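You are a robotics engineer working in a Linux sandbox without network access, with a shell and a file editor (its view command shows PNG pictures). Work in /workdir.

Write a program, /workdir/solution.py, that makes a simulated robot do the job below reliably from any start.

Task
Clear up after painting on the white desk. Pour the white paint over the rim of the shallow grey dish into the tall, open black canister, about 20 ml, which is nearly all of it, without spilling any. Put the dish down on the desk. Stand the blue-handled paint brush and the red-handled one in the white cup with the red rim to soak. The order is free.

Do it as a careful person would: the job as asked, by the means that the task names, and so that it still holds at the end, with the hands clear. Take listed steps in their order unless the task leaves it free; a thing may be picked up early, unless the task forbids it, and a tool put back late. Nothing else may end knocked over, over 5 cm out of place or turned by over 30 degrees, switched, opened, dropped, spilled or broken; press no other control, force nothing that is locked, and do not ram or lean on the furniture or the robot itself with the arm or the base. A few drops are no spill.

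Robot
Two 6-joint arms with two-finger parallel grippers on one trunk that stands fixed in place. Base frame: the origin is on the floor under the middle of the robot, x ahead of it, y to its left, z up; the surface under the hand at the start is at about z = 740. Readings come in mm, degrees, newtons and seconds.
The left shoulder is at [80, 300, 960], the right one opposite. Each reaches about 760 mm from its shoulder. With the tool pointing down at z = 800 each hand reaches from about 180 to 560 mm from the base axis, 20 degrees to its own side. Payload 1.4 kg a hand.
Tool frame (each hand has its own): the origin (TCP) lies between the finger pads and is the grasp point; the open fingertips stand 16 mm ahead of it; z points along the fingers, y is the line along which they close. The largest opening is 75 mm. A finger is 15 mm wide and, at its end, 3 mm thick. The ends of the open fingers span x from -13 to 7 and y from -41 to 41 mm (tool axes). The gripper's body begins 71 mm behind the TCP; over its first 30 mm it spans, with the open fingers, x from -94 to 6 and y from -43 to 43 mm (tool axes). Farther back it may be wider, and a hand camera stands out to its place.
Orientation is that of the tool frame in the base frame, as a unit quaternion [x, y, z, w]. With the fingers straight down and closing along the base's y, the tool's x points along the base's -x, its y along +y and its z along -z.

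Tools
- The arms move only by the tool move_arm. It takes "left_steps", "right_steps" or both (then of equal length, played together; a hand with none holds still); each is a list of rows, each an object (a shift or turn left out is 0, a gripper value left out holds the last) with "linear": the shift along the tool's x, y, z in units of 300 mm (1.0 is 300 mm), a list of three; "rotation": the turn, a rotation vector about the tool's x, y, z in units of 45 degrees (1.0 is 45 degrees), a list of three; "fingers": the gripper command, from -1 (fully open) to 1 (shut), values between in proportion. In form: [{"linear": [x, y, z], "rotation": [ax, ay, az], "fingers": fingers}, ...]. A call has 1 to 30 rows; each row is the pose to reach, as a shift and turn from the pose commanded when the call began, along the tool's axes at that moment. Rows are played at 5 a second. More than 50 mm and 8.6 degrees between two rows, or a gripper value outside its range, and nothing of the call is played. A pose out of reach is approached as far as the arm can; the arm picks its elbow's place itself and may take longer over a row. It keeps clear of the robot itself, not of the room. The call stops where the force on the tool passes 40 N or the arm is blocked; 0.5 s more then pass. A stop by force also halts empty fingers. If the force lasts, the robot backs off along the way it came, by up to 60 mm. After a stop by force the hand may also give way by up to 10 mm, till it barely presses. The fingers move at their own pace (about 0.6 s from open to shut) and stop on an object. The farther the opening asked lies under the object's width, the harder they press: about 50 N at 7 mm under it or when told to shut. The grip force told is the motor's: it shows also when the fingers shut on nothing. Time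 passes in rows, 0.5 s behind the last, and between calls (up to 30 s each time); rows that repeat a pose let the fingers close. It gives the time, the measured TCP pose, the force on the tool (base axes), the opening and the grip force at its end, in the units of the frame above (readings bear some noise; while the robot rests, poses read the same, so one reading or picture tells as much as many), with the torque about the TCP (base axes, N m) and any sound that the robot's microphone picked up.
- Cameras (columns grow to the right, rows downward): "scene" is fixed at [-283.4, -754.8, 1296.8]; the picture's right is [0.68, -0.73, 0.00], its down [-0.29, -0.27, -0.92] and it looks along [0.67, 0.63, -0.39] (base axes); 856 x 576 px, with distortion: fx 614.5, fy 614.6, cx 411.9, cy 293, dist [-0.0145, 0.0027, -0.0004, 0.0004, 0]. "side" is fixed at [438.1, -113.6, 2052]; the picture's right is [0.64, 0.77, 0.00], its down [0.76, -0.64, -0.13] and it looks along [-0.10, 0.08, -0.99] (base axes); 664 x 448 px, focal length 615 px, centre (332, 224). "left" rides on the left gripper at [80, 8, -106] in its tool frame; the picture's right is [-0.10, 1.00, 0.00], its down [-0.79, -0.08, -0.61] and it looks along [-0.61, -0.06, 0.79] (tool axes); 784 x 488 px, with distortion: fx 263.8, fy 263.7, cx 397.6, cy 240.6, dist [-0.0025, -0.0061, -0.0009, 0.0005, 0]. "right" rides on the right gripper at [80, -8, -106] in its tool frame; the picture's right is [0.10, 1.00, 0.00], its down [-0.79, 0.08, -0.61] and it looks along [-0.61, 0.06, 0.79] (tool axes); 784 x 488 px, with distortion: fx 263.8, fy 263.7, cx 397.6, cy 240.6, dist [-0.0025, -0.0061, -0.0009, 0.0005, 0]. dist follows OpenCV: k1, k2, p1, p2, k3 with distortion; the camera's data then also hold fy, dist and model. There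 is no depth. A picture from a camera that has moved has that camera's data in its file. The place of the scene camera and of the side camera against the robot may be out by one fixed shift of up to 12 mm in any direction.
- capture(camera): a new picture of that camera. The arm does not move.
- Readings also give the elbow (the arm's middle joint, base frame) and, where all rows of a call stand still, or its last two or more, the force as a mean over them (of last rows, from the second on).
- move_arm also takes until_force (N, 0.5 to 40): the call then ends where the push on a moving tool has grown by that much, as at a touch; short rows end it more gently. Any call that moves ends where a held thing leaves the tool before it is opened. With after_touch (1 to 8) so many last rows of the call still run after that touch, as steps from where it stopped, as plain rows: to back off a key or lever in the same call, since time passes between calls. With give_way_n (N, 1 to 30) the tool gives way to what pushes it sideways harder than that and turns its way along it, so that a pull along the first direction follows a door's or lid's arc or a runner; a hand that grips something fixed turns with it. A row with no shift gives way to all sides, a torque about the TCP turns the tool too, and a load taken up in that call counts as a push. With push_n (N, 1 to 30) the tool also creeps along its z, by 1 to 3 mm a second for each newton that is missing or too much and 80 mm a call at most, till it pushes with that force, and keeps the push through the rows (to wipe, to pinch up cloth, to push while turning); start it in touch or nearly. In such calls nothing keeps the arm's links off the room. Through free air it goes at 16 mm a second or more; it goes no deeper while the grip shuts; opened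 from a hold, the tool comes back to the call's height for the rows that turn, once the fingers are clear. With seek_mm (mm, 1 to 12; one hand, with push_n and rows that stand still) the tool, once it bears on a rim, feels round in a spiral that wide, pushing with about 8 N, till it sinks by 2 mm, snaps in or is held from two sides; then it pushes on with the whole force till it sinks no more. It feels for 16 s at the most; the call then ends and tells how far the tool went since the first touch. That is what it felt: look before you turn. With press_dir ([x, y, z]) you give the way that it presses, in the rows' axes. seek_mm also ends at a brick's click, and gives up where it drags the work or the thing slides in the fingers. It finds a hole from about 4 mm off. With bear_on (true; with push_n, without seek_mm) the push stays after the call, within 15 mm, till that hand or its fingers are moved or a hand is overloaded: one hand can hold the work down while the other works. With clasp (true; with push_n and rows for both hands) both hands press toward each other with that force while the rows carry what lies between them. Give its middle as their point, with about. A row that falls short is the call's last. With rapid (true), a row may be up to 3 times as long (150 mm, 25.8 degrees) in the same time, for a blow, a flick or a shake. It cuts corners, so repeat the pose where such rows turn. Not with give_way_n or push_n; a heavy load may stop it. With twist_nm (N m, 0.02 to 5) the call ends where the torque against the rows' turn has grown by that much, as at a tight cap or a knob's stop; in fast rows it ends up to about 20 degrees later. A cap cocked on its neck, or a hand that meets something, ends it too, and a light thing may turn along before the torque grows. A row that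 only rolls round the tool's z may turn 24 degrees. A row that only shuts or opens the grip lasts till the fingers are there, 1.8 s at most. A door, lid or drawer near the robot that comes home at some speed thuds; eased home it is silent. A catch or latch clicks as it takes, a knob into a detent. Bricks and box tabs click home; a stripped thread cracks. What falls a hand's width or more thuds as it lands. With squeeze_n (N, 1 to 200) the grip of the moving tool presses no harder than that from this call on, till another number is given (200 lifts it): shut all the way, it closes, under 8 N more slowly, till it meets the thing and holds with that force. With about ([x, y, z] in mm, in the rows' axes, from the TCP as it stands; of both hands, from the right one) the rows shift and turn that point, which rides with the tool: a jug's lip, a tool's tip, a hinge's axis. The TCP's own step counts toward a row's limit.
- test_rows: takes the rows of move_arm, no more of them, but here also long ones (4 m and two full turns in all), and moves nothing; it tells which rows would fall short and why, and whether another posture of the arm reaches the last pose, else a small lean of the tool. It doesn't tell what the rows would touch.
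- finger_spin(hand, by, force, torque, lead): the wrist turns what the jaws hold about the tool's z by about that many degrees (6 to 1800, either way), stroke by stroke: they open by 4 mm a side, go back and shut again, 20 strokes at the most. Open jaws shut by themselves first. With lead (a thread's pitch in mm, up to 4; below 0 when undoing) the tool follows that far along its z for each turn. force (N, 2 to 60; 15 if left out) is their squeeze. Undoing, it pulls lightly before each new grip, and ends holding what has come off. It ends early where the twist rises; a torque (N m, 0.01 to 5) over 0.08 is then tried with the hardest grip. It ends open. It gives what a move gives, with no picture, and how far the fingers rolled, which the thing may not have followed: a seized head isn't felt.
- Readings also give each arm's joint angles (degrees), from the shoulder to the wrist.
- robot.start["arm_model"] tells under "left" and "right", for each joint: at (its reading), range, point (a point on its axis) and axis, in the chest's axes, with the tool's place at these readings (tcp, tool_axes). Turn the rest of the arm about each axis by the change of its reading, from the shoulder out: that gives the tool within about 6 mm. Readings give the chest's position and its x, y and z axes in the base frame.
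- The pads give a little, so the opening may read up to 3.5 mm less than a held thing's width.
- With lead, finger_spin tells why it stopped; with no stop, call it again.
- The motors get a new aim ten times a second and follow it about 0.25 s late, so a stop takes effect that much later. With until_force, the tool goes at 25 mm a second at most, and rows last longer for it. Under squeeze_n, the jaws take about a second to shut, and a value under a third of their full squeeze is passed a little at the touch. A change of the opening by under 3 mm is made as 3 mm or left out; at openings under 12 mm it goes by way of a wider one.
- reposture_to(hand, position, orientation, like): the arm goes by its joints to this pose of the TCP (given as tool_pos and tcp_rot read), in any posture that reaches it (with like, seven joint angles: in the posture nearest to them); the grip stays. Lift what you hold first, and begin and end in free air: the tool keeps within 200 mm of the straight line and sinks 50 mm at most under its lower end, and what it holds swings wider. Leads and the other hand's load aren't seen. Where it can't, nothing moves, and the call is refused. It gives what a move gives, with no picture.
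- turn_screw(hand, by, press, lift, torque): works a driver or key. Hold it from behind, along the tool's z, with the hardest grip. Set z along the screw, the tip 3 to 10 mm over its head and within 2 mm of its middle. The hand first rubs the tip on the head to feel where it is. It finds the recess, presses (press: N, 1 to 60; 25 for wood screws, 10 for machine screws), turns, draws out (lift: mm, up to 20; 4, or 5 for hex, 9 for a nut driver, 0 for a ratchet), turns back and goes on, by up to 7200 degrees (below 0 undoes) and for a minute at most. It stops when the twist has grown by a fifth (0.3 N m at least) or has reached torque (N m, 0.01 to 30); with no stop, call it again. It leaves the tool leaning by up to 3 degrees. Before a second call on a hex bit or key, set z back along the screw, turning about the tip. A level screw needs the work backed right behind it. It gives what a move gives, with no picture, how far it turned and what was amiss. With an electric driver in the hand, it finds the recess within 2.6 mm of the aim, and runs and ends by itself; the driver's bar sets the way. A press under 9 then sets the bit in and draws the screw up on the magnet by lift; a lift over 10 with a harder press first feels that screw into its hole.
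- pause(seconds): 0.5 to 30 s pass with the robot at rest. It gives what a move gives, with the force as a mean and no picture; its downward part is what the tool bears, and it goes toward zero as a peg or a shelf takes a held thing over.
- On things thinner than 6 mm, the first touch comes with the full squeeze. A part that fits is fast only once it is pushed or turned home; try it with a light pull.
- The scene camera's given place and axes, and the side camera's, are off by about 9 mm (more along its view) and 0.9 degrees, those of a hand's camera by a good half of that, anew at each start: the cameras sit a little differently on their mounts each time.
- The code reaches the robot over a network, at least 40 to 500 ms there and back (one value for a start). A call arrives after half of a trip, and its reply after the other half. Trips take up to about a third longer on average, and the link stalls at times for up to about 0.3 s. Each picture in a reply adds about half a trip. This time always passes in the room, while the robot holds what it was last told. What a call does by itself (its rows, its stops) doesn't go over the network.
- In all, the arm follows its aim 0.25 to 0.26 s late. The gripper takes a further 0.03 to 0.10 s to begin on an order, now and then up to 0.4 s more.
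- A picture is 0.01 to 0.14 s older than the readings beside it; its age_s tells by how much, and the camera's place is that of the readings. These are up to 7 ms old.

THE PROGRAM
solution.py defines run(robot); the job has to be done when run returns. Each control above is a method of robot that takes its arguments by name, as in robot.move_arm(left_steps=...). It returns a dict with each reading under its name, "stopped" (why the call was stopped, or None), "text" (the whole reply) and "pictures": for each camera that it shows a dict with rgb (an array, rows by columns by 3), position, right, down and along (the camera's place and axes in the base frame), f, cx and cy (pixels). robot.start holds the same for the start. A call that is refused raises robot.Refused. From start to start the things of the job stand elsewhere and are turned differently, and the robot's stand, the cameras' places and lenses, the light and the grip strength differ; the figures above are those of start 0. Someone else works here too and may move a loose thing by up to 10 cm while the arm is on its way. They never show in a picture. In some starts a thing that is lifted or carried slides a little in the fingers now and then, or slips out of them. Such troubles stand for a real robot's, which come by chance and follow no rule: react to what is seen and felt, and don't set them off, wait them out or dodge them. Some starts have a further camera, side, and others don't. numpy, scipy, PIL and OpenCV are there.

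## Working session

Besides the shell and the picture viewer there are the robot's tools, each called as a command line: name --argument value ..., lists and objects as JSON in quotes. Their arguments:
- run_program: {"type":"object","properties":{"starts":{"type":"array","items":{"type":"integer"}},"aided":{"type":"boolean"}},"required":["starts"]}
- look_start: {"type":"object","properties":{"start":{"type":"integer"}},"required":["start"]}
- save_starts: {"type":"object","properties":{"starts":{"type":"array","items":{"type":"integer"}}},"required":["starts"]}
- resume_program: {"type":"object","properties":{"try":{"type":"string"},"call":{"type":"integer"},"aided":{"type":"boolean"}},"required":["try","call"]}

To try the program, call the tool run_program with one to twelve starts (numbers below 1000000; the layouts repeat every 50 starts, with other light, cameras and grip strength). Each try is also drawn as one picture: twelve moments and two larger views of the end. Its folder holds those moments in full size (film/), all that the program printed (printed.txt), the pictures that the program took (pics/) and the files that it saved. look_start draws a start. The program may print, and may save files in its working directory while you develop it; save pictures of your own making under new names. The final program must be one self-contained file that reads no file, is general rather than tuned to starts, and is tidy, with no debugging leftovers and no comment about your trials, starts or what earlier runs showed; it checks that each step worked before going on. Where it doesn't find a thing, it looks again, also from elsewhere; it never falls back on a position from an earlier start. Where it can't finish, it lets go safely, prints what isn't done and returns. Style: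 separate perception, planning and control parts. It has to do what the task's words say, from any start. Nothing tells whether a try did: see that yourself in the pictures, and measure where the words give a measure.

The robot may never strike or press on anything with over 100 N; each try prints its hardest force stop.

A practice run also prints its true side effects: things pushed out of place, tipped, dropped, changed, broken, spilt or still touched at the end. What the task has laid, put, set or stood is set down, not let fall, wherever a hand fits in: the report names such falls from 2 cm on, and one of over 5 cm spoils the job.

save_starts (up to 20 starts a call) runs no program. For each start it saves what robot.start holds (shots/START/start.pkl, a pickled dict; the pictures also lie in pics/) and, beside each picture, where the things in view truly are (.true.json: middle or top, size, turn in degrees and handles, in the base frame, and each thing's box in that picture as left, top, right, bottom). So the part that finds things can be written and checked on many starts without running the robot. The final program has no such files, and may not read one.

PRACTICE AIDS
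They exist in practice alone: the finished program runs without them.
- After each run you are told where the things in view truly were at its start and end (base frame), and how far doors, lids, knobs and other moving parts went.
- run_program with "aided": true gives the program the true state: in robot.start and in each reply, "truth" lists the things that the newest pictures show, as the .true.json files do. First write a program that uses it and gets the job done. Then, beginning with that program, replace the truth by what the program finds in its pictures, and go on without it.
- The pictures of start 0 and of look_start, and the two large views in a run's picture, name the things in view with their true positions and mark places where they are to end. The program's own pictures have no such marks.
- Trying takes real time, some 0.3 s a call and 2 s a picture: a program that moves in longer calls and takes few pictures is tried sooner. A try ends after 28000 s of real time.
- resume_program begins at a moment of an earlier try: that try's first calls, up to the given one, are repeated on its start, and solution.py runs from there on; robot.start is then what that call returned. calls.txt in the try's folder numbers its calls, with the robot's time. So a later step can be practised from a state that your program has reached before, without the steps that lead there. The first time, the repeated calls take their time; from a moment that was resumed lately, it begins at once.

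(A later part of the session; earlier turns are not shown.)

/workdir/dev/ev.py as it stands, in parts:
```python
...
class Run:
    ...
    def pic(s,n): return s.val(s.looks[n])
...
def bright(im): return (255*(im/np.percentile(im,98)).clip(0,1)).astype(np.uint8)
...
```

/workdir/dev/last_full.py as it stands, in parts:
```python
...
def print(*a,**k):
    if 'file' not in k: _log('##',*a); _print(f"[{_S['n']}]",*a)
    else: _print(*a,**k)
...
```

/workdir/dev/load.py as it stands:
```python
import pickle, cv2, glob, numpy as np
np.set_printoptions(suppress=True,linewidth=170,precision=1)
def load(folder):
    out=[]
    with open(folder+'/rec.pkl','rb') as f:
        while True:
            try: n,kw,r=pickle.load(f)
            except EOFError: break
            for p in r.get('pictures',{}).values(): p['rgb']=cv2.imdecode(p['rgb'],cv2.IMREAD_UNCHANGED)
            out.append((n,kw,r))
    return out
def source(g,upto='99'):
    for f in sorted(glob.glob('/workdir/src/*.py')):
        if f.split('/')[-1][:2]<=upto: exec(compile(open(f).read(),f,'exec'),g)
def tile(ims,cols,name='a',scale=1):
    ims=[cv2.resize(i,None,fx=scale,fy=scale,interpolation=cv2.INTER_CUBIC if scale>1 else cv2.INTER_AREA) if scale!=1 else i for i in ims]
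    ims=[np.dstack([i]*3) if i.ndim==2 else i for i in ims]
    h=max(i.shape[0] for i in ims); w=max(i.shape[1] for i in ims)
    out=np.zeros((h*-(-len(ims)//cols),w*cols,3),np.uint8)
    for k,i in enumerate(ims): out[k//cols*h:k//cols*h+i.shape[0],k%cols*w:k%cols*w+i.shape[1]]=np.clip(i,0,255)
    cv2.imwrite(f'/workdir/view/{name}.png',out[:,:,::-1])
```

```bash
cd /workdir && cat src/47_brush_plan.py src/60_control.py dev/rec.py dev/ev.py dev/build.sh
```

```text
# ======================================================================================
# Planning: the brushes
# ======================================================================================

BRUSH_OPENING = 26.0
RELEASE_OPENING = 44.0
BRUSH_PINCH = np.array([1.0, 0.0, 12.3])    # where the handle's axis passes between the pads
BRUSH_LEAN = 8.0
GRIP_DISTANCE = 120.0                       # from the tip of the bristles
HELD_DIRECTION = turn(LEFT, -BRUSH_LEAN) @ FORWARD
HELD_BRUSH = Brush(BRUSH_PINCH + GRIP_DISTANCE * HELD_DIRECTION, HELD_DIRECTION)    # in the tool frame


def brush_spheres(brush, start=0.0):
    return spheres_at(brush.at(np.arange(start, BRUSH_LENGTH + 1, 7.0)), 5.0)


def hovering(kinematics, tool, lift):
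    """A pose over a pinch, drawn back a little to where the arm reaches more easily."""
    return shifted(tool, lift * UP - lift**2 / 200 * heading(bearing(tool[..., :3, 3] - kinematics.base)))


def plan_brush_pick(space, brush):
    """The best tool pose to pinch a lying brush, and its merit.

    To gain reach the tool may bank a little, or stand askew: the closing pads then turn the brush.
    """
    choices = list(itertools.product(range(-30, 31, 6), range(-21, 22, 3)))
    matrices = [attitude(bearing(-brush.direction) + skew, -BRUSH_LEAN, bank) for skew, bank in choices]
    tools = np.array([pose(matrix, brush.at(GRIP_DISTANCE) - matrix @ BRUSH_PINCH) for matrix in matrices])
    freedom = space.freedom([hovering(space.kinematics, tools, lift) for lift in (8, 35, 70)]).min(0)
    merit = np.minimum(freedom, 12) - [(skew / 9) ** 2 + (bank / 6) ** 2 for skew, bank in choices]
    merit[freedom < 3] -= 100
    return tools[merit.argmax()], merit.max()


@dataclass
class Dip:
    """A way to stand a brush in the cup: how it is to lean, and whence the hand comes."""

    tilt: float
    towards: float
    aside: float
    yaw: float

    @property
    def direction(self):
        return -turn(heading(self.towards + 90), self.tilt) @ UP

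    def tips(self, cup):
        """The way of the bristles: over the cup, in its mouth, half way down and on its floor."""
        run = (CUP.height - CUP_FLOOR) * np.tan(np.radians(self.tilt))
        aside = self.aside * heading(self.towards + 90)
        floor = cup + aside + (4 - run / 2) * heading(self.towards) + (CUP_FLOOR + 2) * UP
        mouth = cup + aside + (2 + run / 4) * heading(self.towards) + CUP.height * UP
        return np.array([mouth + 25 * UP, mouth, (mouth + floor) / 2, floor])

    def tools(self, cup, held):
        def axes(direction, ahead):
            across = unit(np.cross(ahead, direction))
            return np.column_stack([direction, across, np.cross(direction, across)])

        matrix = axes(self.direction, heading(self.yaw)) @ axes(held.direction, UP).T
        return np.array([pose(matrix, tip - matrix @ held.tip) for tip in self.tips(cup)])

    def wall_gap(self):
        """The least room between the brush and the cup's wall."""
        run = (CUP.height - CUP_FLOOR) * np.tan(np.radians(self.tilt))
        return CUP.foot_radius - 2 - BRUSH_RADIUS - np.hypot(run / 2 - 4, self.aside)


def retreat(tool):
    """The way of the opened hand from a brush that it has stood in the cup."""
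    back = -unit(tool[:3, 2] * (1, 1, 0.5))
    return np.array([shifted(tool, 30 * back), shifted(tool, 65 * back), shifted(tool, 80 * back + 50 * UP)])


def plan_dip(kinematics, room, held, first):
    """The best way to stand the held brush in the cup, and its merit.

    The `first` brush is leaned away from the hand, to leave room for the next.
    """
    cup = room.places[CUP]
    ahead = bearing(cup - kinematics.base)
    dips = [Dip(tilt, ahead + towards, aside, ahead + yaw) for tilt in (8, 14, 20, 26) for towards in range(0, 360, 30)
            for aside in (-8, 0, 8) for yaw in range(-60, 61, 20)]
    tools = np.array([dip.tools(cup, held) for dip in dips])
    reached = kinematics.margin(tools).min(1) > 1
    if not reached.any():
        return None, -np.inf
    dips, tools = list(itertools.compress(dips, reached)), tools[reached]
    leaving = np.array([[way[-1], *retreat(way[-1])] for way in tools])
    freedom = np.minimum(Space(kinematics, room, 6.0).freedom(tools).min(1),
                         Space(kinematics, room, RELEASE_OPENING).freedom(leaving).min(1))
    shafts = brush_spheres(held)[:, :3] @ np.swapaxes(tools[..., :3, :3], 2, 3) + tools[..., None, :3, 3]
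    others = np.vstack([NO_SPHERES] + [brush_spheres(brush) for brush in room.standing.values()])
    beside = gaps_to_spheres(spheres_at(shafts, 3.0), others).min((1, 2))
    merit = np.minimum(freedom, 16) + np.minimum(beside, 6) + [
        min(dip.wall_gap(), 12) - abs(dip.yaw - ahead) / 30 - abs(dip.tilt - 20) / 4
        + 4 * first * np.cos(np.radians(dip.towards - dip.yaw)) for dip in dips]
    merit[freedom < 2] -= 100
    return dips[merit.argmax()], merit.max()


# ======================================================================================
# Control
# ======================================================================================

BRISK = (36.0, 7.0)      # top speeds, in mm and degrees a row
STEADY = (16.0, 3.5)
GENTLE = (7.0, 2.0)


class Arm:
    """One arm with its camera. Poses that go in and come out are true ones, not readings."""

    def __init__(self, robot, side):
        self.robot, self.side = robot, side
        self.outward = 1.0 if side == "left" else -1.0
        self.reading = robot.start
        self.kinematics = Kinematics(robot.start["arm_model"][side], np.array(robot.start["chest position"]))
        self.mount = inverse(self.read_pose) @ Picture.stated_pose(robot.start["pictures"][side])
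        self.aim = self.read_pose

    @property
    def read_pose(self):
        return pose(Rotation.from_quat(self.reading[self.side + "_tcp_rot"]).as_matrix(),
                    self.reading[self.side + "_tool_pos"])

    @property
    def pose(self):
        return self.kinematics.true_pose(self.read_pose)

    @property
    def opening(self):
        return self.reading[self.side + "_width"]

    @property
    def holding(self):
        return 1.2 < self.opening < 12 and self.reading[self.side + "_finger_force"] > 8

    @property
    def body(self):
        return arm_spheres(self.kinematics, self.pose[None], self.opening)[0]

    def play(self, aims, opening=None, **options):
        """Plays one call of rows through these read poses; tells why it stopped, or None."""
        fingers = {} if opening is None else {"fingers": 1 - 2 * opening / FULL_OPENING}
        rows = [{"linear": (step[:3, 3] / 300).tolist(), "rotation": (rotation_vector(step[:3, :3]) / 45).tolist(),
                 **fingers} for step in inverse(self.aim) @ np.array(aims)]
        self.reading = self.robot.move_arm(**{self.side + "_steps": rows}, **options)
        stopped = self.reading["stopped"] or next(
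            (str(note) for name, note in self.reading.items() if "out of reach" in name), None)
        self.aim = self.read_pose if stopped else aims[-1]
        return stopped

    def glide(self, aims, pace, **options):
        """Goes through read poses, easing in and out; tells why it stopped, or None."""
        aims = [self.aim, *aims]
        costs = [max(np.divide(distance_between(a, b), pace)) for a, b in zip(aims[:-1], aims[1:])]
        progress = np.r_[0, np.cumsum(np.maximum(costs, 1e-6))]
        calls = int(np.ceil(progress[-1] / 19))
        count = int(np.ceil(1.5 * progress[-1] / calls))
        shares = np.arange(1, count + 1) / count
        shares -= 0.5 * np.sin(2 * np.pi * shares) / (2 * np.pi)
        for call in range(calls):
            places = np.interp((call + shares) / calls * progress[-1], progress, np.arange(len(aims)))
            legs = np.minimum(places.astype(int), len(aims) - 2)
            rows = [blend(aims[leg], aims[leg + 1], [place - leg])[0] for leg, place in zip(legs, places)]
            stopped = self.play(rows + rows[-1:], **options)
            if stopped:
                return stopped
        return None

    def follow(self, path, pace=BRISK, **options):
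        """Follows a path through free air."""
        stopped = self.glide(self.kinematics.read_pose(np.array(path)), pace, **options)
        if stopped:
            raise Trouble(f"the {self.side} arm was stopped ({stopped})")

    def step_to(self, goal, pace=GENTLE, **options):
        """Makes a short move that keeps the aim's present lead over the lagging arm."""
        lead = inverse(self.read_pose) @ self.aim
        return self.glide([self.kinematics.read_pose(goal) @ lead], pace, **options)

    def settle(self, goal, tolerance=1.2, tries=3):
        """Takes up what friction leaves between the hand and its goal."""
        for _ in range(tries):
            shift, angle = distance_between(self.pose, goal)
            if (shift < tolerance and angle < tolerance) or self.step_to(goal):
                return

    def set_fingers(self, opening, **options):
        self.play([self.aim] * 3, opening, **options)

    def look(self):
        data = self.robot.capture(camera=self.side)["pictures"][self.side]
        return Picture(data, self.kinematics, self.mount, self.opening)



import pickle as _pickle, time as _time, functools as _ft, sys as _sys
np.set_printoptions(suppress=True,linewidth=170,precision=1)
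_S={'n':0,'t':0,'log':open('log.txt','w'),'ev':open('ev.pkl','wb')}
def _log(*a): print(f"[{_S['n']} {_S['t']:.0f}s]",*a,file=_S['log'],flush=True)
class _Recorder:
    def __init__(self, robot):
        self._r = robot; self.start = robot.start; self.Refused = robot.Refused
        self._f = open('rec.pkl', 'wb'); self._dump('start', {}, robot.start)
    def _dump(self, name, kw, r):
        r = dict(r)
        if 'pictures' in r:
            r['pictures'] = {k: {**p, 'rgb': cv2.imencode('.png', p['rgb'])[1]} for k, p in r['pictures'].items()}
        _pickle.dump((name, kw, r), self._f); self._f.flush(); _S['t']=r.get('time',_S['t'])
    def __getattr__(self, name):
        def call(**kw):
            r = getattr(self._r, name)(**kw); _S['n']+=1; self._dump(name, kw, r)
            odd={k:v for k,v in r.items() if v and (k=='stopped' or 'sound' in k or 'reach' in k)}
            if odd: _log('!!',odd)
            return r
        return call
def _short(v):
    if isinstance(v,Picture): return f'P{v.n}'
    if isinstance(v,Vessel): return v.name
    if isinstance(v,Arm): return v.side
    if isinstance(v,Brush): return f'B({v.tip} {np.round(v.direction*100)})'
    if isinstance(v,np.ndarray): return (f'T({v[:3,3]} {rotation_vector(v[:3,:3]).round()})' if v.shape==(4,4) else str(v) if v.size<7 else f'a{v.shape}')
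    if isinstance(v,(list,tuple)): return '['+','.join(_short(x) for x in v[:4])+']'
    if isinstance(v,(float,np.floating)): return f'{v:.2f}'
    if callable(v) and hasattr(v,'__name__'): return v.__name__
    s=str(v); return '' if 'object at' in s else s[:90]
def _plain(v):
    if isinstance(v,Picture): return ('P',v.n,v.side,v.opening,v.kinematics.errors.copy())
    if isinstance(v,(Vessel,)): return ('V',v.name)
    if isinstance(v,Brush): return ('B',v.tip,v.direction)
    if isinstance(v,(list,tuple)): return [_plain(x) for x in v]
    if callable(v): return ('F',getattr(v,'__name__',''))
    return v if isinstance(v,(np.ndarray,float,int,str,type(None))) else None
def _wrap(f,name,args=True):
    @_ft.wraps(f)
    def g(*a,**k):
        t=_time.process_time(); r=f(*a,**k); t=_time.process_time()-t
        _log(name,*([_short(x) for x in a[:2]] if args else []),'->',_short(r),f'({t:.1f}s)' if t>1 else '')
        if name.startswith(('find','paint')): _pickle.dump((name,_S['n'],_plain(a),_plain(r)),_S['ev']); _S['ev'].flush()
        return r
    return g
for _n in [n for n in list(globals()) if n.startswith(('find_','paint_')) and n not in('find_features','find_fingertips')]: globals()[_n]=_wrap(globals()[_n],_n)
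for _n in ('plan_dish_pick','plan_brush_pick','plan_dip'): globals()[_n]=_wrap(globals()[_n],_n,False)
Calibration.solve=_wrap(Calibration.solve,'calibrate',False)
_look=Arm.look
def _look2(self):
    p=_look(self); p.n=_S['n']; p.side=self.side; _pickle.dump(('look',p.n,_plain(p),None),_S['ev']); return p
Arm.look=_look2
_fing=Arm.set_fingers
def _fing2(self,o,**k):
    _fing(self,o,**k); _log('fingers',self.side,o,'->',self.opening,self.reading[self.side+'_finger_force'],'at',self.pose[:3,3],'lead',self.aim[:3,3]-self.read_pose[:3,3])
Arm.set_fingers=_fing2
_print=print
def print(*a,**k):
    if 'file' not in k: _log('##',*a); _print(f"[{_S['n']}]",*a)
    else: _print(*a,**k)
_run = run
def run(robot):
    _run(_Recorder(robot)); _print('calls',_S['n'],'t',_S['t'],'cpu',round(_time.process_time()))
import sys,time,copy; sys.path.insert(0,'/workdir/dev')
from load import *; source(globals(),'59')
class Run:
    def __init__(s,pat):
        s.f=sorted(glob.glob(f'/workdir/runs/*{pat}'))[-1]; s.L=load(s.f); s.ev=[]
        with open(s.f+'/ev.pkl','rb') as f:
            while True:
                try: s.ev.append(pickle.load(f))
                except EOFError: break
        st=s.L[0][2]; s.K={};s.M={}
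        for h in('left','right'):
            s.K[h]=Kinematics(st['arm_model'][h],np.array(st['chest position']))
            s.M[h]=inverse(pose(Rotation.from_quat(st[h+'_tcp_rot']).as_matrix(),st[h+'_tool_pos']))@Picture.stated_pose(st['pictures'][h])
        s.looks={e[1]:e[2] for e in s.ev if e[0]=='look'}
    def val(s,v):
        if isinstance(v,tuple):
            if v[0]=='P':
                k=copy.copy(s.K[v[2]]); k.errors=v[4]; p=Picture(s.L[v[1]][2]['pictures'][v[2]],k,s.M[v[2]],v[3]); p.n=v[1]; p.side=v[2]; return p
            if v[0]=='V': return {x.name:x for x in(DISH,CUP,CANISTER,LID)}[v[1]]
            if v[0]=='B': return Brush(v[1],v[2])
            if v[0]=='F': return globals().get(v[1])
        return [s.val(x) for x in v] if isinstance(v,list) else v
    def pic(s,n): return s.val(s.looks[n])
    def calls(s,name): return [(e[1],s.val(e[2]),s.val(e[3])) for e in s.ev if e[0]==name]
def bright(im): return (255*(im/np.percentile(im,98)).clip(0,1)).astype(np.uint8)
def crop(p,centre,R=110,k=2.,marks=(),up=True):
    u=p.project(centre); d=p.project(np.array(centre)+5*UP)-u; a=np.degrees(np.arctan2(d[0],-d[1])) if up else 0
    A=cv2.getRotationMatrix2D(tuple(map(float,u)),a,k); A[:,2]+=R*k-u
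    im=cv2.warpAffine(bright(p.rgb),A,(int(2*R*k),)*2,flags=cv2.INTER_CUBIC)
    for pts,col in marks:
        for q in p.project(pts)@A[:,:2].T+A[:,2]: cv2.circle(im,tuple(q.round().astype(int).tolist()),1,col,-1)
    cv2.putText(im,f'{p.side[0]}{p.n}',(3,14),0,.5,(255,255,0),1); return im
def line(b,a=0): return b.at(np.arange(a,179,8.))
#!/bin/bash
# build.sh [probe.py] : sources (+probe) + recorder ; build.sh final : sources only
cd /workdir
if [ "$1" = final ]; then cat src/*.py > solution.py; else cat src/*.py $@ dev/rec.py > solution.py; fi
python3 -m py_compile solution.py && wc -l solution.py
```

```bash
cd /workdir && cat src/70_job.py
```

```text
# ======================================================================================
# The job: moving about and keeping track of the things
# ======================================================================================

# Views of the desk, as (x, y, z, yaw, lean, bank) for the left hand; the right one mirrors them.
SURVEY = ((380, 300, 1010, 0, 15, 0), (400, 170, 1010, -20, 15, 0), (390, 50, 1000, 15, 22, 0),
          (470, 80, 1000, -25, 20, 25), (470, 60, 1000, -25, 45, 0), (400, 50, 1000, -75, 22, 0),
          (450, 120, 1000, -25, 20, -25), (330, 100, 1000, -30, 25, 0))
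PARKED = (350, 340, 1020, -10, 15, 0)
DESK_PLANE = pose(position=(0.0, 0.0, DESK + BRUSH_RADIUS))
ATTEMPTS = 5


def station(arm, x, y, z, yaw, lean, bank):
    return pose(attitude(arm.outward * yaw, lean, arm.outward * bank), (x, arm.outward * y, z))


class Workplace:
    """Both arms and the room: travels clear of the things, and looks where they are."""

    def __init__(self, robot):
        self.arms = [Arm(robot, "left"), Arm(robot, "right")]
        self.calibration = Calibration([arm.kinematics for arm in self.arms], [arm.mount for arm in self.arms])
        self.room = Room()

    def other(self, arm):
        return self.arms[arm is self.arms[0]]

    def space(self, arm, load=NO_SPHERES, without=()):
        return Space(arm.kinematics, self.room, arm.opening, load, without, self.other(arm).body)

    def travel(self, arm, goal, pace=BRISK, load=NO_SPHERES, without=(), level=False):
        """Goes to a pose; before coming down among the things, it looks whether the way is still free."""
        path = self.space(arm, load, without).route(arm.pose, goal, level)
        top = np.flatnonzero(path[:, 2, 3] > path[:, 2, 3].max() - 25)[-1]
        if top > 3 and goal[2, 3] < min(CRUISE, path[top, 2, 3]) - 50:
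            arm.follow(path[:top + 1], pace)
            self.glance(arm, without)
            path = self.space(arm, load, without).route(arm.pose, goal, level)
        arm.follow(path, pace)

    def park(self, arm):
        if distance_between(arm.pose, station(arm, *PARKED))[0] > 30:
            self.travel(arm, station(arm, *PARKED))
        if arm.opening < FULL_OPENING - 2:
            arm.set_fingers(FULL_OPENING)

    def survey(self):
        """Views the desk with both hands, calibrates them and finds the things."""
        for arm in self.arms:
            arm.follow([shifted(arm.pose, (station(arm, *PARKED)[2, 3] - arm.pose[2, 3]) * 0.7 * UP)])
        for arm in self.arms:
            for view in SURVEY:
                arm.follow([station(arm, *view)])
                self.calibration.add(arm.look())
            arm.follow([station(arm, *PARKED)])
        self.calibration.solve_afresh()
        pictures = self.calibration.pictures
        clutter = find_clutter(self.calibration.landmarks())
        for vessel in (DISH, CANISTER, CUP, LID):
            place = find_vessel(vessel, pictures, WORK_AREA)
            if place is not None:
                self.room.places[vessel] = place
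                clutter = clutter[np.hypot(*(clutter[:, :2] - place[:2]).T) > vessel.radius + 12]
        self.room.clutter = clutter
        for name, tint in BRUSH_TINTS.items():
            self.room.lying[name] = find_brush(tint, pictures, DESK_PLANE, WORK_AREA)

    def glance(self, arm, without=()):
        """Takes a picture and notes the vessels that it shows to have been moved."""
        picture = arm.look()
        for vessel, known in self.room.places.items():
            if vessel not in without and fit_vessel(vessel, [picture], known)[1] < 0.35:
                place = find_vessel(vessel, [picture], area_around(known, 120))
                if place is not None and fit_vessel(vessel, [picture], place)[1] > 0.6:
                    self.room.places[vessel] = place
        return picture

    def watch(self, arm, targets, keep_off=NO_SPHERES, liking=lambda eyes: 0.0):
        """Brings a free hand's camera to where it sees the targets and is out of the other's way."""
        sample = next(picture for picture in self.calibration.pictures if picture.kinematics is arm.kinematics)
        space = Space(arm.kinematics, self.room, FULL_OPENING, other_arm=np.vstack([self.other(arm).body, keep_off]))
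        for view in plan_views(space, sample, targets, liking)[:6]:
            try:
                path = self.space(arm).route(arm.pose, view)
            except Trouble:
                continue
            arm.follow(path)
            return
        raise Trouble("there is no place to watch from")

    def search(self, what, find):
        """Views the desk anew, from place after place, till `find(pictures)` gives something."""
        pictures = []
        for arm in self.arms:
            if arm.holding or self.other(arm).holding:
                continue
            self.park(self.other(arm))
            self.park(arm)
            for views in (SURVEY[:3], SURVEY[3:6]):
                for view in views:
                    self.travel(arm, station(arm, *view))
                    pictures.append(self.glance(arm))
                found = find(pictures)
                if found is not None:
                    self.park(arm)
                    return found
        raise Trouble(f"the {what} isn't to be found")

    def place_of(self, vessel):
        if vessel not in self.room.places:
            self.room.places[vessel] = self.search(
                vessel.name, lambda pictures: find_vessel(vessel, pictures, WORK_AREA))
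        return self.room.places[vessel]

    def confirm(self, vessel, picture):
        """Notes where a picture shows a vessel, and gives that place."""
        known = self.room.places[vessel]
        place = find_vessel(vessel, [picture], area_around(known, 120), known)
        if place is None:
            raise Lost(vessel)
        self.room.places[vessel] = place
        return place

    def let_go(self, arm):
        """Opens the fingers a little and rises clear of what they held."""
        arm.set_fingers(max(arm.opening, DISH_OPENING))
        if arm.pose[2, 3] < DESK + 80:
            arm.follow([shifted(arm.pose, (DESK + 90 - arm.pose[2, 3]) * UP)], STEADY)


class Lost(Trouble):
    """A vessel doesn't show near the place where it was."""

    def __init__(self, vessel):
        super().__init__(f"the {vessel.name} isn't where it was")
        self.vessel = vessel


# ======================================================================================
# The job: the paint
# ======================================================================================

class PaintStep:
    """Pours the paint from the dish into the canister and puts the dish down."""

    name = "pouring the paint and putting the dish down"

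    def __init__(self, place):
        self.place, self.room = place, place.room
        self.arm = self.grip = self.pour = None
        self.tilt = 0.0
        self.poured = False

    def attempt(self):
        if not self.poured:
            self.pick_up()
            self.carry_to_canister()
            self.empty()
        self.put_down()
        self.check_standing()

    def recover(self):
        self.put_down()

    def travel(self, goal, pace=STEADY):
        self.place.travel(self.arm, goal, pace, dish_spheres(self.grip), (DISH,), level=True)

    def check_grip(self):
        """Looks how the dish sits in the fingers, and gives the picture."""
        picture = self.arm.look()
        grip = find_held_dish(picture, self.grip) if self.arm.holding else None
        if grip is None:
            raise Trouble("the dish isn't held as it should be")
        self.grip = grip
        return picture

    def pick_up(self):
        self.place.place_of(CANISTER)
        place = self.place.place_of(DISH)
        options = [(plan_dish_pick(arm.kinematics, self.room), arm) for arm in self.place.arms]
        (merit, self.grip, stand), self.arm = max(options, key=lambda option: option[0][0])
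        if merit < -50:
            raise Trouble("no hand can both lift the dish and pour from it")
        arm = self.arm
        self.place.park(self.place.other(arm))
        arm.set_fingers(DISH_OPENING)
        self.place.travel(arm, shifted(stand @ self.grip, HOVER * UP))
        picture = self.place.glance(arm)
        self.place.calibration.refine(picture)
        stand[:3, 3] = self.place.confirm(DISH, picture)
        if np.linalg.norm(stand[:3, 3] - place) > 20:
            raise Trouble("the dish has been moved")
        above = shifted(stand @ self.grip, 18 * UP)
        arm.follow([above], STEADY)
        arm.settle(above)
        if np.linalg.norm(self.place.confirm(DISH, arm.look()) - stand[:3, 3]) > 6:
            raise Trouble("the dish has been moved")
        arm.step_to(stand @ self.grip)
        arm.settle(stand @ self.grip)
        arm.set_fingers(0)
        if not arm.holding:
            raise Trouble("the fingers missed the dish's wall")
        self.grip = inverse(stand) @ arm.pose
        arm.follow([shifted(arm.pose, 35 * UP)], GENTLE)
        self.check_grip()

    def carry_to_canister(self):
        """Brings the level dish over the canister, which the other hand watches."""
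        arm, watcher = self.arm, self.place.other(self.arm)
        for _ in range(ATTEMPTS):
            canister = self.room.places[CANISTER]
            self.pour, merit = plan_pour(Space(arm.kinematics, self.room, arm.opening, without=(DISH,)),
                                         canister, self.grip)
            if merit < -50:
                raise Trouble("the canister is out of reach")
            tools = self.pour.tools(canister, self.grip, np.linspace(0, FULL_TILT, 4))
            self.place.park(watcher)
            self.travel(tools[0])
            self.check_grip()
            sweep = arm_spheres(arm.kinematics, tools, arm.opening, dish_spheres(self.grip)).reshape(-1, 4)
            self.place.watch(watcher, canister + np.vstack([CANISTER.ring(20, 6), CANISTER.ring(190, 6)]), sweep)
            if np.linalg.norm(self.place.confirm(CANISTER, watcher.look()) - canister) < 20:
                return
        raise Trouble("the canister doesn't stay in its place")

    def tilt_to(self, tilt):
        tilts = np.linspace(self.tilt, tilt, 2 + int(abs(tilt - self.tilt) / 10))[1:]
        tools = self.pour.tools(self.room.places[CANISTER], self.grip, tilts)
        self.arm.follow(tools, GENTLE if tilt > self.tilt else STEADY)
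        self.tilt = tilt
        self.arm.settle(tools[-1], tolerance=4.0, tries=2)

    def empty(self):
        """Tilts the dish step by step till only a trace of paint is left in it."""
        watcher = self.place.other(self.arm)
        for tilt in (10, 20, 28, 36, 44, 52, 60, 68, FULL_TILT, FULL_TILT, FULL_TILT):
            self.tilt_to(tilt)
            picture = self.check_grip()
            if tilt >= 60 and paint_left(picture, self.grip) < 1.0:
                break
            canister = self.room.places[CANISTER]
            if np.linalg.norm(self.place.confirm(CANISTER, watcher.look()) - canister) > 15:
                self.room.places[CANISTER] = canister
                raise Lost(CANISTER)
        self.poured = True

    def put_down(self):
        """Levels the dish, if it is held, and stands it where it was taken from."""
        arm = self.arm
        if arm is None:
            return
        if arm.holding:
            if self.tilt:
                self.tilt_to(0)
            self.place.park(self.place.other(arm))
            space = Space(arm.kinematics, self.room, DISH_OPENING, dish_spheres(self.grip), (DISH,))
            stand = plan_dish_stand(space, self.room.places[DISH], self.grip)[0]
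            self.travel(shifted(stand @ self.grip, 25 * UP))
            self.check_grip()
            down = shifted(stand @ self.grip, -2.5 * UP)
            arm.follow([down], GENTLE)
            arm.settle(down, tries=2)
        self.tilt = 0.0
        self.place.let_go(arm)

    def check_standing(self):
        self.place.confirm(DISH, self.arm.look())


# ======================================================================================
# The job: the brushes
# ======================================================================================

class BrushStep:
    """Stands one brush in the cup, bristles down."""

    def __init__(self, place, brush):
        self.place, self.room, self.brush, self.tint = place, place.room, brush, BRUSH_TINTS[brush]
        self.name = f"standing the {brush} in the cup"
        self.arm = None

    def attempt(self):
        self.place.place_of(CUP)
        self.pick_up()
        self.stand_in_cup()

    def recover(self):
        if self.arm is not None:
            self.place.let_go(self.arm)

    def confirm(self, picture):
        """Notes where a picture shows the lying brush, and gives that."""
        known = self.room.lying[self.brush]
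        seen = find_brush(self.tint, [picture], DESK_PLANE, area_around(known.at(BRUSH_LENGTH / 2), 190))
        self.room.lying[self.brush] = seen
        if seen is None:
            raise Trouble(f"the {self.brush} isn't where it was")
        return seen

    def pick_up(self):
        if self.room.lying[self.brush] is None:
            self.room.lying[self.brush] = self.place.search(
                self.brush, lambda pictures: find_brush(self.tint, pictures, DESK_PLANE, WORK_AREA))
        known = self.room.lying[self.brush]
        options = [(plan_brush_pick(Space(arm.kinematics, self.room, BRUSH_OPENING), known), arm)
                   for arm in self.place.arms]
        (tool, merit), self.arm = max(options, key=lambda option: option[0][1])
        if merit < -50:
            raise Trouble(f"no hand reaches the {self.brush}")
        arm = self.arm
        self.place.park(self.place.other(arm))
        arm.set_fingers(BRUSH_OPENING)
        self.place.travel(arm, hovering(arm.kinematics, tool, 70))
        picture = self.place.glance(arm)
        self.place.calibration.refine(picture)
        seen = self.confirm(picture)
        if np.linalg.norm(seen.at(np.array([0, 150])) - known.at(np.array([0, 150])), axis=1).max() > 20:
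            raise Trouble(f"the {self.brush} has been moved")
        tool = shifted(tool, seen.at(GRIP_DISTANCE) - known.at(GRIP_DISTANCE))
        arm.follow([shifted(tool, 14 * UP)], STEADY)
        arm.settle(shifted(tool, 14 * UP))
        arm.look()
        arm.step_to(shifted(tool, -2 * UP))
        arm.settle(shifted(tool, -2 * UP), tries=2)
        arm.set_fingers(0)
        self.room.lying[self.brush] = None
        if not arm.holding:
            raise Trouble(f"the fingers missed the {self.brush}")
        arm.follow([hovering(arm.kinematics, tool, lift) for lift in (25, 60)], STEADY)
        arm.look()
        if not arm.holding:
            raise Trouble(f"the {self.brush} slipped out")

    def stand_in_cup(self):
        arm, watcher, held = self.arm, self.place.other(self.arm), HELD_BRUSH
        for _ in range(ATTEMPTS):
            cup = self.room.places[CUP]
            dip, merit = plan_dip(arm.kinematics, self.room, held, first=not self.room.standing)
            if merit < -50:
                raise Trouble("the cup is out of reach")
            tools = dip.tools(cup, held)
            self.place.park(watcher)
            self.place.travel(arm, tools[0], load=brush_spheres(held))
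            sweep = arm_spheres(arm.kinematics, np.vstack([tools, retreat(tools[-1])]), RELEASE_OPENING).reshape(-1, 4)
            targets = np.vstack([cup + CUP.ring(CUP.height + 3, 6), cup + CUP.ring(140, 4) * (1.8, 1.8, 1),
                                 transform(tools[0], held.at(np.arange(20, 101, 20)))])
            self.place.watch(watcher, targets, sweep,
                             lambda eyes: 4 * np.abs(unit(eyes - targets.mean(0)) @ tools[0][:3, 1]))
            picture = watcher.look()
            arm.look()
            seen = find_held_brush(self.tint, picture, arm.pose)
            if seen is None or not arm.holding:
                raise Trouble(f"the {self.brush} isn't held as it should be")
            slid, held = np.linalg.norm(seen.tip - held.tip), seen
            if np.linalg.norm(self.place.confirm(CUP, picture) - cup) < 15 and slid < 25:
                break
        cup = self.room.places[CUP]
        tools = dip.tools(cup, held)
        arm.follow([shifted(tools[1], 8 * UP)], STEADY)
        arm.settle(shifted(tools[1], 8 * UP), tolerance=2.0)
        watcher.look()
        arm.look()
        for tool in tools[2:]:
            arm.step_to(tool, STEADY)
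            arm.settle(tool, tolerance=2.5, tries=1)
        watcher.look()
        arm.set_fingers(RELEASE_OPENING)
        arm.follow(retreat(arm.pose), STEADY)
        pictures = [arm.look(), watcher.look()]
        standing = find_standing_brush(self.tint, pictures, self.place.confirm(CUP, pictures[1]))
        if standing is None:
            raise Trouble(f"the {self.brush} doesn't show in the cup")
        self.room.standing[self.brush] = standing


def carry_out(step, place):
    """Tries a step till it has worked; gives the last trouble if it never does."""
    trouble = None
    for _ in range(ATTEMPTS):
        try:
            step.attempt()
            return None
        except Trouble as error:
            trouble = error
            print(f"{step.name}: {trouble}")
            step.recover()
            if isinstance(error, Lost):
                del place.room.places[error.vessel]
    return trouble


def run(robot):
    place = Workplace(robot)
    place.survey()
    for step in (PaintStep(place), *(BrushStep(place, brush) for brush in BRUSH_TINTS)):
        trouble = carry_out(step, place)
        if trouble:
            print(f"Not done: {step.name} ({trouble}).")
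    for arm in place.arms:
        place.park(arm)
```

```bash
cd /workdir && ls runs dev; cat runs/014_start10/log.txt | cut -c1-220 | head -90; cat dev/load.py dev/t13.py dev/truth.py
```

```text
dev:
ba.py
base.py
build.sh
cal.py
cam.py
errfit.py
ev.py
geo.py
last_full.py
load.py
look.py
p2.py
p3.py
p4.py
p5.py
p6.py
prep.py
probe_arm.py
q1.py
q2.py
rec.py
rich.py
sim.py
t1.py
t10.py
t11.py
t12.py
t13.py
t14.py
t15.py
t16.py
t2.py
t3.py
t4.py
t5.py
t6.py
t7.py
t8.py
t9.py
truth.py

runs:
004_start0
005_start1
005_start2
005_start3
005_start4
006_start14
006_start4
006_start40
006_start6
006_start61
006_start72
006_start83
006_start99
007_start22
007_start4
008_start7
009_start7
010_start7
011_start0
011_start1
011_start2
011_start3
011_start40
011_start5
012_start40
013_start40
014_start10
014_start11
014_start12
014_start13
014_start15
014_start16
014_start17
014_start18
014_start8
014_start9
[36 68s] calibrate -> 2963 (3.0s)
[36 68s] find_clutter a(1596, 3) -> a(47, 4) 
[36 68s] find_vessel dish [P4,P6,P8,P10] -> [407.5  18.6 740. ] (1.2s)
[36 68s] find_vessel canister [P4,P6,P8,P10] -> [582.  246.4 740. ] (1.6s)
[36 68s] find_vessel cup [P4,P6,P8,P10] -> [594.6 122.4 740. ] 
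[36 68s] find_vessel lid [P4,P6,P8,P10] -> [430.5 322.5 740. ] (1.1s)
[36 68s] find_brush blueness [P4,P6,P8,P10] -> B([ 453.3 -261.   743.7] [   2. -100.   -0.]) 
[36 68s] find_brush redness [P4,P6,P8,P10] -> B([ 533.9 -281.   743.7] [   2. -100.   -0.]) 
[36 68s] plan_dish_pick -> [47.50,T([-2.9 48.3 24. ] [ -2. 150.  -7.]),T([407.5  18.6 740. ] [  0.   0. -39.])] 
[36 68s] plan_dish_pick -> [-266.69,T([ -5.7 -48.2  22.9] [  2. 135.   6.]),T([407.5  18.6 740. ] [ 0.  0. 43.])] 
[37 81s] fingers left 20.0 -> 20.4 0.0 at [ 351.5  343.1 1023.5] lead [-0.1 -0.2 -0.1]
[41 88s] find_vessel lid [P41] -> None 
[41 88s] calibrate -> 3056 
[41 88s] find_vessel dish [P41] -> [411.4  14.9 740. ] 
[46 96s] find_vessel dish [P46] -> None 
[46 96s] ## pouring the paint and putting the dish down: the dish isn't where it was
[47 98s] fingers left 20.4 -> 20.4 0.0 at [438.8  52.8 781.5] lead [-1.  -1.6 -1.9]
[50 107s] fingers left 75.0 -> 74.6 0.1 at [ 349.8  339.4 1018.6] lead [0.2 0.6 1.4]
[56 116s] find_vessel dish [P52,P54,P56] -> [408.6  16.5 740. ] 
[57 120s] plan_dish_pick -> [47.50,T([-2.9 48.3 24. ] [ -2. 150.  -7.]),T([408.6  16.5 740. ] [  0.   0. -39.])] 
[57 120s] plan_dish_pick -> [-266.06,T([ -5.7 -48.2  22.9] [  2. 135.   6.]),T([408.6  16.5 740. ] [ 0.  0. 42.])] 
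[58 123s] fingers left 20.0 -> 19.6 0.0 at [ 349.4  339.1 1018.5] lead [0.6 0.9 1.5]
[62 130s] find_vessel canister [P62] -> None 
[62 130s] find_vessel lid [P62] -> None 
[62 130s] calibrate -> 3230 
[62 130s] find_vessel dish [P62] -> [410.4  15.1 740. ] 
[65 136s] find_vessel dish [P65] -> None 
[65 136s] ## pouring the paint and putting the dish down: the dish isn't where it was
[66 138s] fingers left 20.0 -> 19.6 0.1 at [438.5  54.2 781.7] lead [-3.5  0.1 -5.3]
[69 147s] fingers left 75.0 -> 75.0 0.1 at [ 350.7  338.3 1018.7] lead [-0.7  1.7  1.3]
[75 155s] find_vessel dish [P71,P73,P75] -> [409.   16.5 740. ] 
[76 160s] plan_dish_pick -> [47.50,T([-2.9 48.3 24. ] [ -2. 150.  -7.]),T([409.   16.5 740. ] [  0.   0. -39.])] 
[76 160s] plan_dish_pick -> [-265.72,T([ -5.7 -48.2  22.9] [  2. 135.   6.]),T([409.   16.5 740. ] [ 0.  0. 42.])] 
[77 162s] fingers left 20.0 -> 19.7 0.0 at [ 350.5  341.5 1018.5] lead [-0.4 -1.4  1.5]
[81 170s] find_vessel canister [P81] -> None 
[81 170s] find_vessel lid [P81] -> None 
[81 170s] calibrate -> 3468 
[81 170s] find_vessel dish [P81] -> [410.3  15.7 740. ] 
[84 175s] find_vessel dish [P84] -> None 
[84 175s] ## pouring the paint and putting the dish down: the dish isn't where it was
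[85 177s] fingers left 20.0 -> 19.7 0.0 at [438.5  55.7 781.6] lead [-3.7 -0.4 -6.2]
[88 186s] fingers left 75.0 -> 75.0 0.0 at [ 350.8  338.8 1019. ] lead [-0.8  1.2  1. ]
[94 194s] find_vessel dish [P90,P92,P94] -> [409.   16.4 740. ] 
[95 199s] plan_dish_pick -> [47.50,T([-2.9 48.3 24. ] [ -2. 150.  -7.]),T([409.   16.4 740. ] [  0.   0. -39.])] 
[95 199s] plan_dish_pick -> [-265.54,T([ -5.7 -48.2  22.9] [  2. 135.   6.]),T([409.   16.4 740. ] [ 0.  0. 42.])] 
[96 202s] fingers left 20.0 -> 19.6 0.1 at [ 350.9  339.6 1019.9] lead [-0.9  0.4  0.1]
[100 209s] find_vessel canister [P100] -> None 
[100 209s] find_vessel lid [P100] -> None 
[100 209s] calibrate -> 3767 
[100 209s] find_vessel dish [P100] -> [410.8  16.5 740. ] 
[103 214s] find_vessel dish [P103] -> None 
[103 214s] ## pouring the paint and putting the dish down: the dish isn't where it was
[104 216s] fingers left 20.0 -> 19.6 0.0 at [439.4  55.8 781.5] lead [-3.1  0.9 -6.2]
[107 225s] fingers left 75.0 -> 74.8 0.0 at [ 353.   339.  1019.8] lead [-3.   0.9  0.2]
[113 234s] find_vessel dish [P109,P111,P113] -> [409.3  16.5 740. ] 
[114 238s] plan_dish_pick -> [47.50,T([-2.9 48.3 24. ] [ -2. 150.  -7.]),T([409.3  16.5 740. ] [  0.   0. -39.])] 
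[114 238s] plan_dish_pick -> [-265.39,T([ -5.7 -48.2  22.9] [  2. 135.   6.]),T([409.3  16.5 740. ] [ 0.  0. 42.])] 
[115 241s] fingers left 20.0 -> 19.6 0.1 at [ 349.9  339.9 1018.7] lead [0.1 0.1 1.3]
[119 248s] find_vessel canister [P119] -> None 
[119 248s] find_vessel lid [P119] -> None 
[119 248s] calibrate -> 4149 
[119 248s] find_vessel dish [P119] -> [409.7  17.  740. ] 
[122 253s] find_vessel dish [P122] -> None 
[122 253s] ## pouring the paint and putting the dish down: the dish isn't where it was
[123 255s] fingers left 20.0 -> 19.6 0.1 at [437.2  56.2 781.2] lead [-3.   1.3 -6.2]
[124 258s] ## Not done: pouring the paint and putting the dish down (the dish isn't where it was).
[124 258s] plan_brush_pick -> [T([ 450.4 -137.8  755.6] [  97. -148.   18.]),-1.40] 
[124 258s] plan_brush_pick -> [T([ 451.  -138.3  755.7] [ 124. -122.    9.]),12.00] 
[126 265s] fingers left 75.0 -> 75.0 0.1 at [ 352.9  339.3 1019.4] lead [-2.9  0.7  0.6]
[127 266s] fingers right 26.0 -> 25.8 0.1 at [ 350.8 -342.3 1022.6] lead [ 0.  -0.4 -0.4]
[129 269s] find_vessel canister [P129] -> None 
[129 269s] find_vessel cup [P129] -> None 
[131 274s] find_vessel canister [P131] -> None 
[131 274s] find_vessel cup [P131] -> None 
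[131 274s] find_vessel lid [P131] -> None 
[131 274s] calibrate -> 4171 
[131 274s] find_brush blueness [P131] -> B([ 457.7 -255.   743.7] [   1. -100.   -0.]) 
[138 287s] fingers right 0 -> 5.0 58.0 at [ 456.1 -132.   755.1] lead [-1.5 -3.7 -7.4]
[140 290s] plan_dip -> [Dip(tilt=14, towards=np.float64(38.30428334676029), aside=-8, yaw=np.float64(38.3042833467,36.50] 
[145 302s] find_brush blueness [P144] -> None 
[145 302s] find_held_brush blueness P144 -> None 
[145 302s] ## standing the blue brush in the cup: the blue brush isn't held as it should be
[146 306s] fingers right 20.0 -> 20.0 0.0 at [618.  128.  974.8] lead [ 1.2  3.5 -2.7]
[148 314s] fingers right 75.0 -> 75.0 0.1 at [ 352.5 -340.4 1018.9] lead [-2.5  0.5  1.1]
[155 325s] find_brush blueness [P151,P153,P155] -> None 
[157 330s] find_vessel lid [P157] -> None 
[159 333s] find_vessel canister [P159] -> None 
[159 333s] find_vessel lid [P159] -> None 
[161 338s] find_vessel canister [P161] -> None 
[161 338s] find_vessel lid [P161] -> None 
import pickle, cv2, glob, numpy as np
np.set_printoptions(suppress=True,linewidth=170,precision=1)
def load(folder):
    out=[]
    with open(folder+'/rec.pkl','rb') as f:
        while True:
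            try: n,kw,r=pickle.load(f)
            except EOFError: break
            for p in r.get('pictures',{}).values(): p['rgb']=cv2.imdecode(p['rgb'],cv2.IMREAD_UNCHANGED)
            out.append((n,kw,r))
    return out
def source(g,upto='99'):
    for f in sorted(glob.glob('/workdir/src/*.py')):
        if f.split('/')[-1][:2]<=upto: exec(compile(open(f).read(),f,'exec'),g)
def tile(ims,cols,name='a',scale=1):
    ims=[cv2.resize(i,None,fx=scale,fy=scale,interpolation=cv2.INTER_CUBIC if scale>1 else cv2.INTER_AREA) if scale!=1 else i for i in ims]
    ims=[np.dstack([i]*3) if i.ndim==2 else i for i in ims]
    h=max(i.shape[0] for i in ims); w=max(i.shape[1] for i in ims)
    out=np.zeros((h*-(-len(ims)//cols),w*cols,3),np.uint8)
    for k,i in enumerate(ims): out[k//cols*h:k//cols*h+i.shape[0],k%cols*w:k%cols*w+i.shape[1]]=np.clip(i,0,255)
    cv2.imwrite(f'/workdir/view/{name}.png',out[:,:,::-1])
from ev import *
r=Run(sys.argv[1]); a,b=int(sys.argv[2]),int(sys.argv[3]); h=sys.argv[4]
for i in range(a,b):
    n,kw,x=r.L[i]
    if n=='move_arm' and h+'_steps' in kw: print(i,round(x['time'],1),len(kw[h+'_steps']),x[h+'_tool_pos'],x[h+'_width'],x[h+'_finger_force'],x[h+'_force'],x['stopped'] or '',{k:v for k,v in x.items() if 'sound' in k or 'heard' in k})
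ims=[bright(r.pic(n).rgb[::-1,::-1]) for n in r.looks if a<=n<b][:9]
tile(ims,3,scale=.66)
import json, os, pickle
def truth(i):
    T={}
    for c in ['scene','side','left','right']:
        f=f'/workdir/shots/{i}/pics/000_{c}.true.json'
        if not os.path.exists(f): continue
        for t in json.load(open(f))['things']:
            T[(t['name'],tuple(t.get('centre',t.get('top'))))]=t
    out={}
    for (n,c),t in T.items(): out.setdefault(n,[]).append(t)
    return out
def start(i): return pickle.load(open(f'/workdir/shots/{i}/start.pkl','rb'))
```

```bash
cd /workdir && rm -f view/*.png && cat > dev/u1.py <<'E'
from ev import *
r=Run('014_start10'); r2=Run('014_start12')
ims=[]
for R,n in ((r,41),(r,46),(r,144),(r2,41),(r2,118),(r,143)):
    if n in R.looks: ims.append(bright(R.pic(n).rgb))
    else: print('no',n,list(R.looks))
tile(ims,2)
E
cd dev && python3 u1.py; cut -c1-200 ../runs/014_start12/log.txt | head -70
```

```text
no 143 [4, 6, 8, 10, 12, 14, 16, 18, 21, 23, 25, 27, 29, 31, 33, 35, 39, 41, 46, 52, 54, 56, 60, 62, 65, 71, 73, 75, 79, 81, 84, 90, 92, 94, 98, 100, 103, 109, 111, 113, 117, 119, 122, 129, 131, 134, 140, 144, 145, 151, 153, 155, 157, 159, 161, 164, 166, 168, 170, 172, 174, 178, 180, 182, 184, 186, 188, 191, 193, 195, 197, 199, 201, 205, 207, 209, 211, 213, 215, 218, 220, 222, 224, 226, 228, 232, 234, 236, 238, 240, 242, 245, 247, 249, 251, 253, 255, 259, 261, 266, 272, 276, 277, 283, 285, 287, 289, 291, 293, 296, 298, 300, 302, 304, 306, 310, 312, 314, 316, 318, 320, 323, 325, 327, 329, 331, 333, 337, 339, 341, 343, 345, 347, 350, 352, 354, 356, 358, 360, 364, 366, 368, 370, 372, 374, 377, 379, 381, 383, 385, 387]
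[36 66s] calibrate -> 2708 (2.6s)
[36 66s] find_clutter a(1442, 3) -> a(37, 4) 
[36 66s] find_vessel dish [P4,P6,P8,P10] -> [491.1   9.7 740. ] (1.2s)
[36 66s] find_vessel canister [P4,P6,P8,P10] -> [546.1 194.5 740. ] (1.7s)
[36 66s] find_vessel cup [P4,P6,P8,P10] -> [614.4  59.4 740. ] (1.2s)
[36 66s] find_vessel lid [P4,P6,P8,P10] -> [430.2 221.8 740. ] (1.1s)
[36 66s] find_brush blueness [P4,P6,P8,P10] -> B([ 453.3 -365.   743.7] [   2. -100.   -0.]) (1.0s)
[36 66s] find_brush redness [P4,P6,P8,P10] -> B([ 534.1 -383.   743.7] [   2. -100.   -0.]) 
[36 66s] plan_dish_pick -> [47.50,T([ -2.9 -48.3  24. ] [  2. 150.   7.]),T([491.1   9.7 740. ] [  0.   0. -34.])] 
[36 66s] plan_dish_pick -> [-146.28,T([-5.7 48.2 22.9] [ -2. 135.  -6.]),T([491.1   9.7 740. ] [ 0.  0. 36.])] 
[37 79s] fingers left 20.0 -> 20.2 0.0 at [ 350.6  339.2 1020.3] lead [0.5 0.2 0.2]
[41 87s] find_vessel canister [P41] -> None 
[41 87s] find_vessel lid [P41] -> None 
[41 87s] calibrate -> 2793 
[41 87s] find_vessel dish [P41] -> None 
[41 87s] ## pouring the paint and putting the dish down: the dish isn't where it was
[42 90s] fingers left 20.2 -> 20.2 0.0 at [461.7 -29.9 827.7] lead [-1.5  2.4 -8.3]
[44 98s] fingers left 75.0 -> 74.5 0.1 at [ 351.7  340.2 1019.4] lead [-1.7 -0.2  0.6]
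[50 106s] find_vessel dish [P46,P48,P50] -> [492.    7.3 740. ] 
[51 110s] plan_dish_pick -> [47.50,T([ -2.9 -48.3  24. ] [  2. 150.   7.]),T([492.    7.3 740. ] [  0.   0. -34.])] 
[51 110s] plan_dish_pick -> [-145.25,T([-5.7 48.2 22.9] [ -2. 135.  -6.]),T([492.    7.3 740. ] [ 0.  0. 35.])] 
[52 113s] fingers left 20.0 -> 20.5 0.1 at [ 351.8  340.5 1019. ] lead [-1.7 -0.5  1. ]
[54 116s] find_vessel lid [P54] -> None 
[56 121s] find_vessel canister [P56] -> None 
[56 121s] find_vessel lid [P56] -> None 
[56 121s] calibrate -> 2992 
[56 121s] find_vessel dish [P56] -> [493.4   6.  740. ] 
[61 129s] find_vessel dish [P61] -> [496.6  10.  740. ] 
[66 137s] fingers left 0 -> 2.0 55.5 at [466.  -30.6 762.5] lead [-2.7  1.5 -5.3]
[68 140s] find_held_dish P68 T([ -2.1 -45.7  22.5] [  2. 150.   8.]) -> T([ -1.4 -47.2  17.4] [  7. 149.  13.]) 
[71 150s] find_held_dish P71 T([ -1.4 -47.2  17.4] [  7. 149.  13.]) -> T([ -0.5 -47.2  17.3] [  5. 149.  14.]) 
[73 156s] find_vessel canister [P73] -> [547.2 191.3 740. ] 
[77 162s] find_held_dish P77 T([ -0.5 -47.2  17.3] [  5. 149.  14.]) -> T([ -0.8 -47.7  17.9] [  5. 150.  14.]) 
[78 162s] find_vessel canister [P78] -> [547.1 191.3 740. ] 
[82 170s] find_held_dish P82 T([ -0.8 -47.7  17.9] [  5. 150.  14.]) -> T([ -0.7 -48.4  18.4] [  4. 150.  13.]) 
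[83 170s] find_vessel canister [P83] -> [546.8 191.4 740. ] 
[87 177s] find_held_dish P87 T([ -0.7 -48.4  18.4] [  4. 150.  13.]) -> T([ -0.2 -48.   17.9] [  3. 150.  14.]) 
[88 177s] find_vessel canister [P88] -> [546.4 191.  740. ] 
[92 184s] find_held_dish P92 T([ -0.2 -48.   17.9] [  3. 150.  14.]) -> T([ -0.9 -47.9  18. ] [  6. 149.  13.]) 
[93 184s] find_vessel canister [P93] -> [546.2 191.1 740. ] 
[96 189s] find_held_dish P96 T([ -0.9 -47.9  18. ] [  6. 149.  13.]) -> T([  0.2 -48.3  19.3] [  2. 150.  13.]) 
[97 189s] find_vessel canister [P97] -> [546.1 191.1 740. ] 
[99 193s] find_held_dish P99 T([  0.2 -48.3  19.3] [  2. 150.  13.]) -> T([  1.  -48.4  18.7] [  1. 150.  14.]) 
[100 193s] find_vessel canister [P100] -> [546. 191. 740.] 
[102 197s] find_held_dish P102 T([  1.  -48.4  18.7] [  1. 150.  14.]) -> T([  1.5 -47.7  17.9] [  0. 150.  15.]) 
[102 197s] paint_left P102 T([  1.5 -47.7  17.9] [  0. 150.  15.]) -> 1.04 
[103 197s] find_vessel canister [P103] -> [546.1 191.1 740. ] 
[105 201s] find_held_dish P105 T([  1.5 -47.7  17.9] [  0. 150.  15.]) -> T([  1.5 -47.7  17.9] [  1. 150.  14.]) 
[105 201s] paint_left P105 T([  1.5 -47.7  17.9] [  1. 150.  14.]) -> 0.81 
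[110 220s] find_vessel canister [P110] -> None 
[110 220s] find_vessel lid [P110] -> None 
[112 225s] find_held_dish P112 T([  1.5 -47.7  17.9] [  1. 150.  14.]) -> T([  2.  -48.   18.4] [ -0. 150.  15.]) 
[116 233s] fingers left 20.0 -> 19.8 0.0 at [473.3 -32.3 761.2] lead [ -1.6   3.3 -16.2]
[118 236s] find_vessel dish [P118] -> None 
[118 236s] ## pouring the paint and putting the dish down: the dish isn't where it was
[119 238s] fingers left 20.0 -> 19.8 0.1 at [470.6 -29.1 818.8] lead [ 2.7 -3.2 11.2]
[121 241s] fingers left 20.0 -> 19.8 0.1 at [468.2 -26.3 821. ] lead [ 2.3 -2.8  9. ]
```

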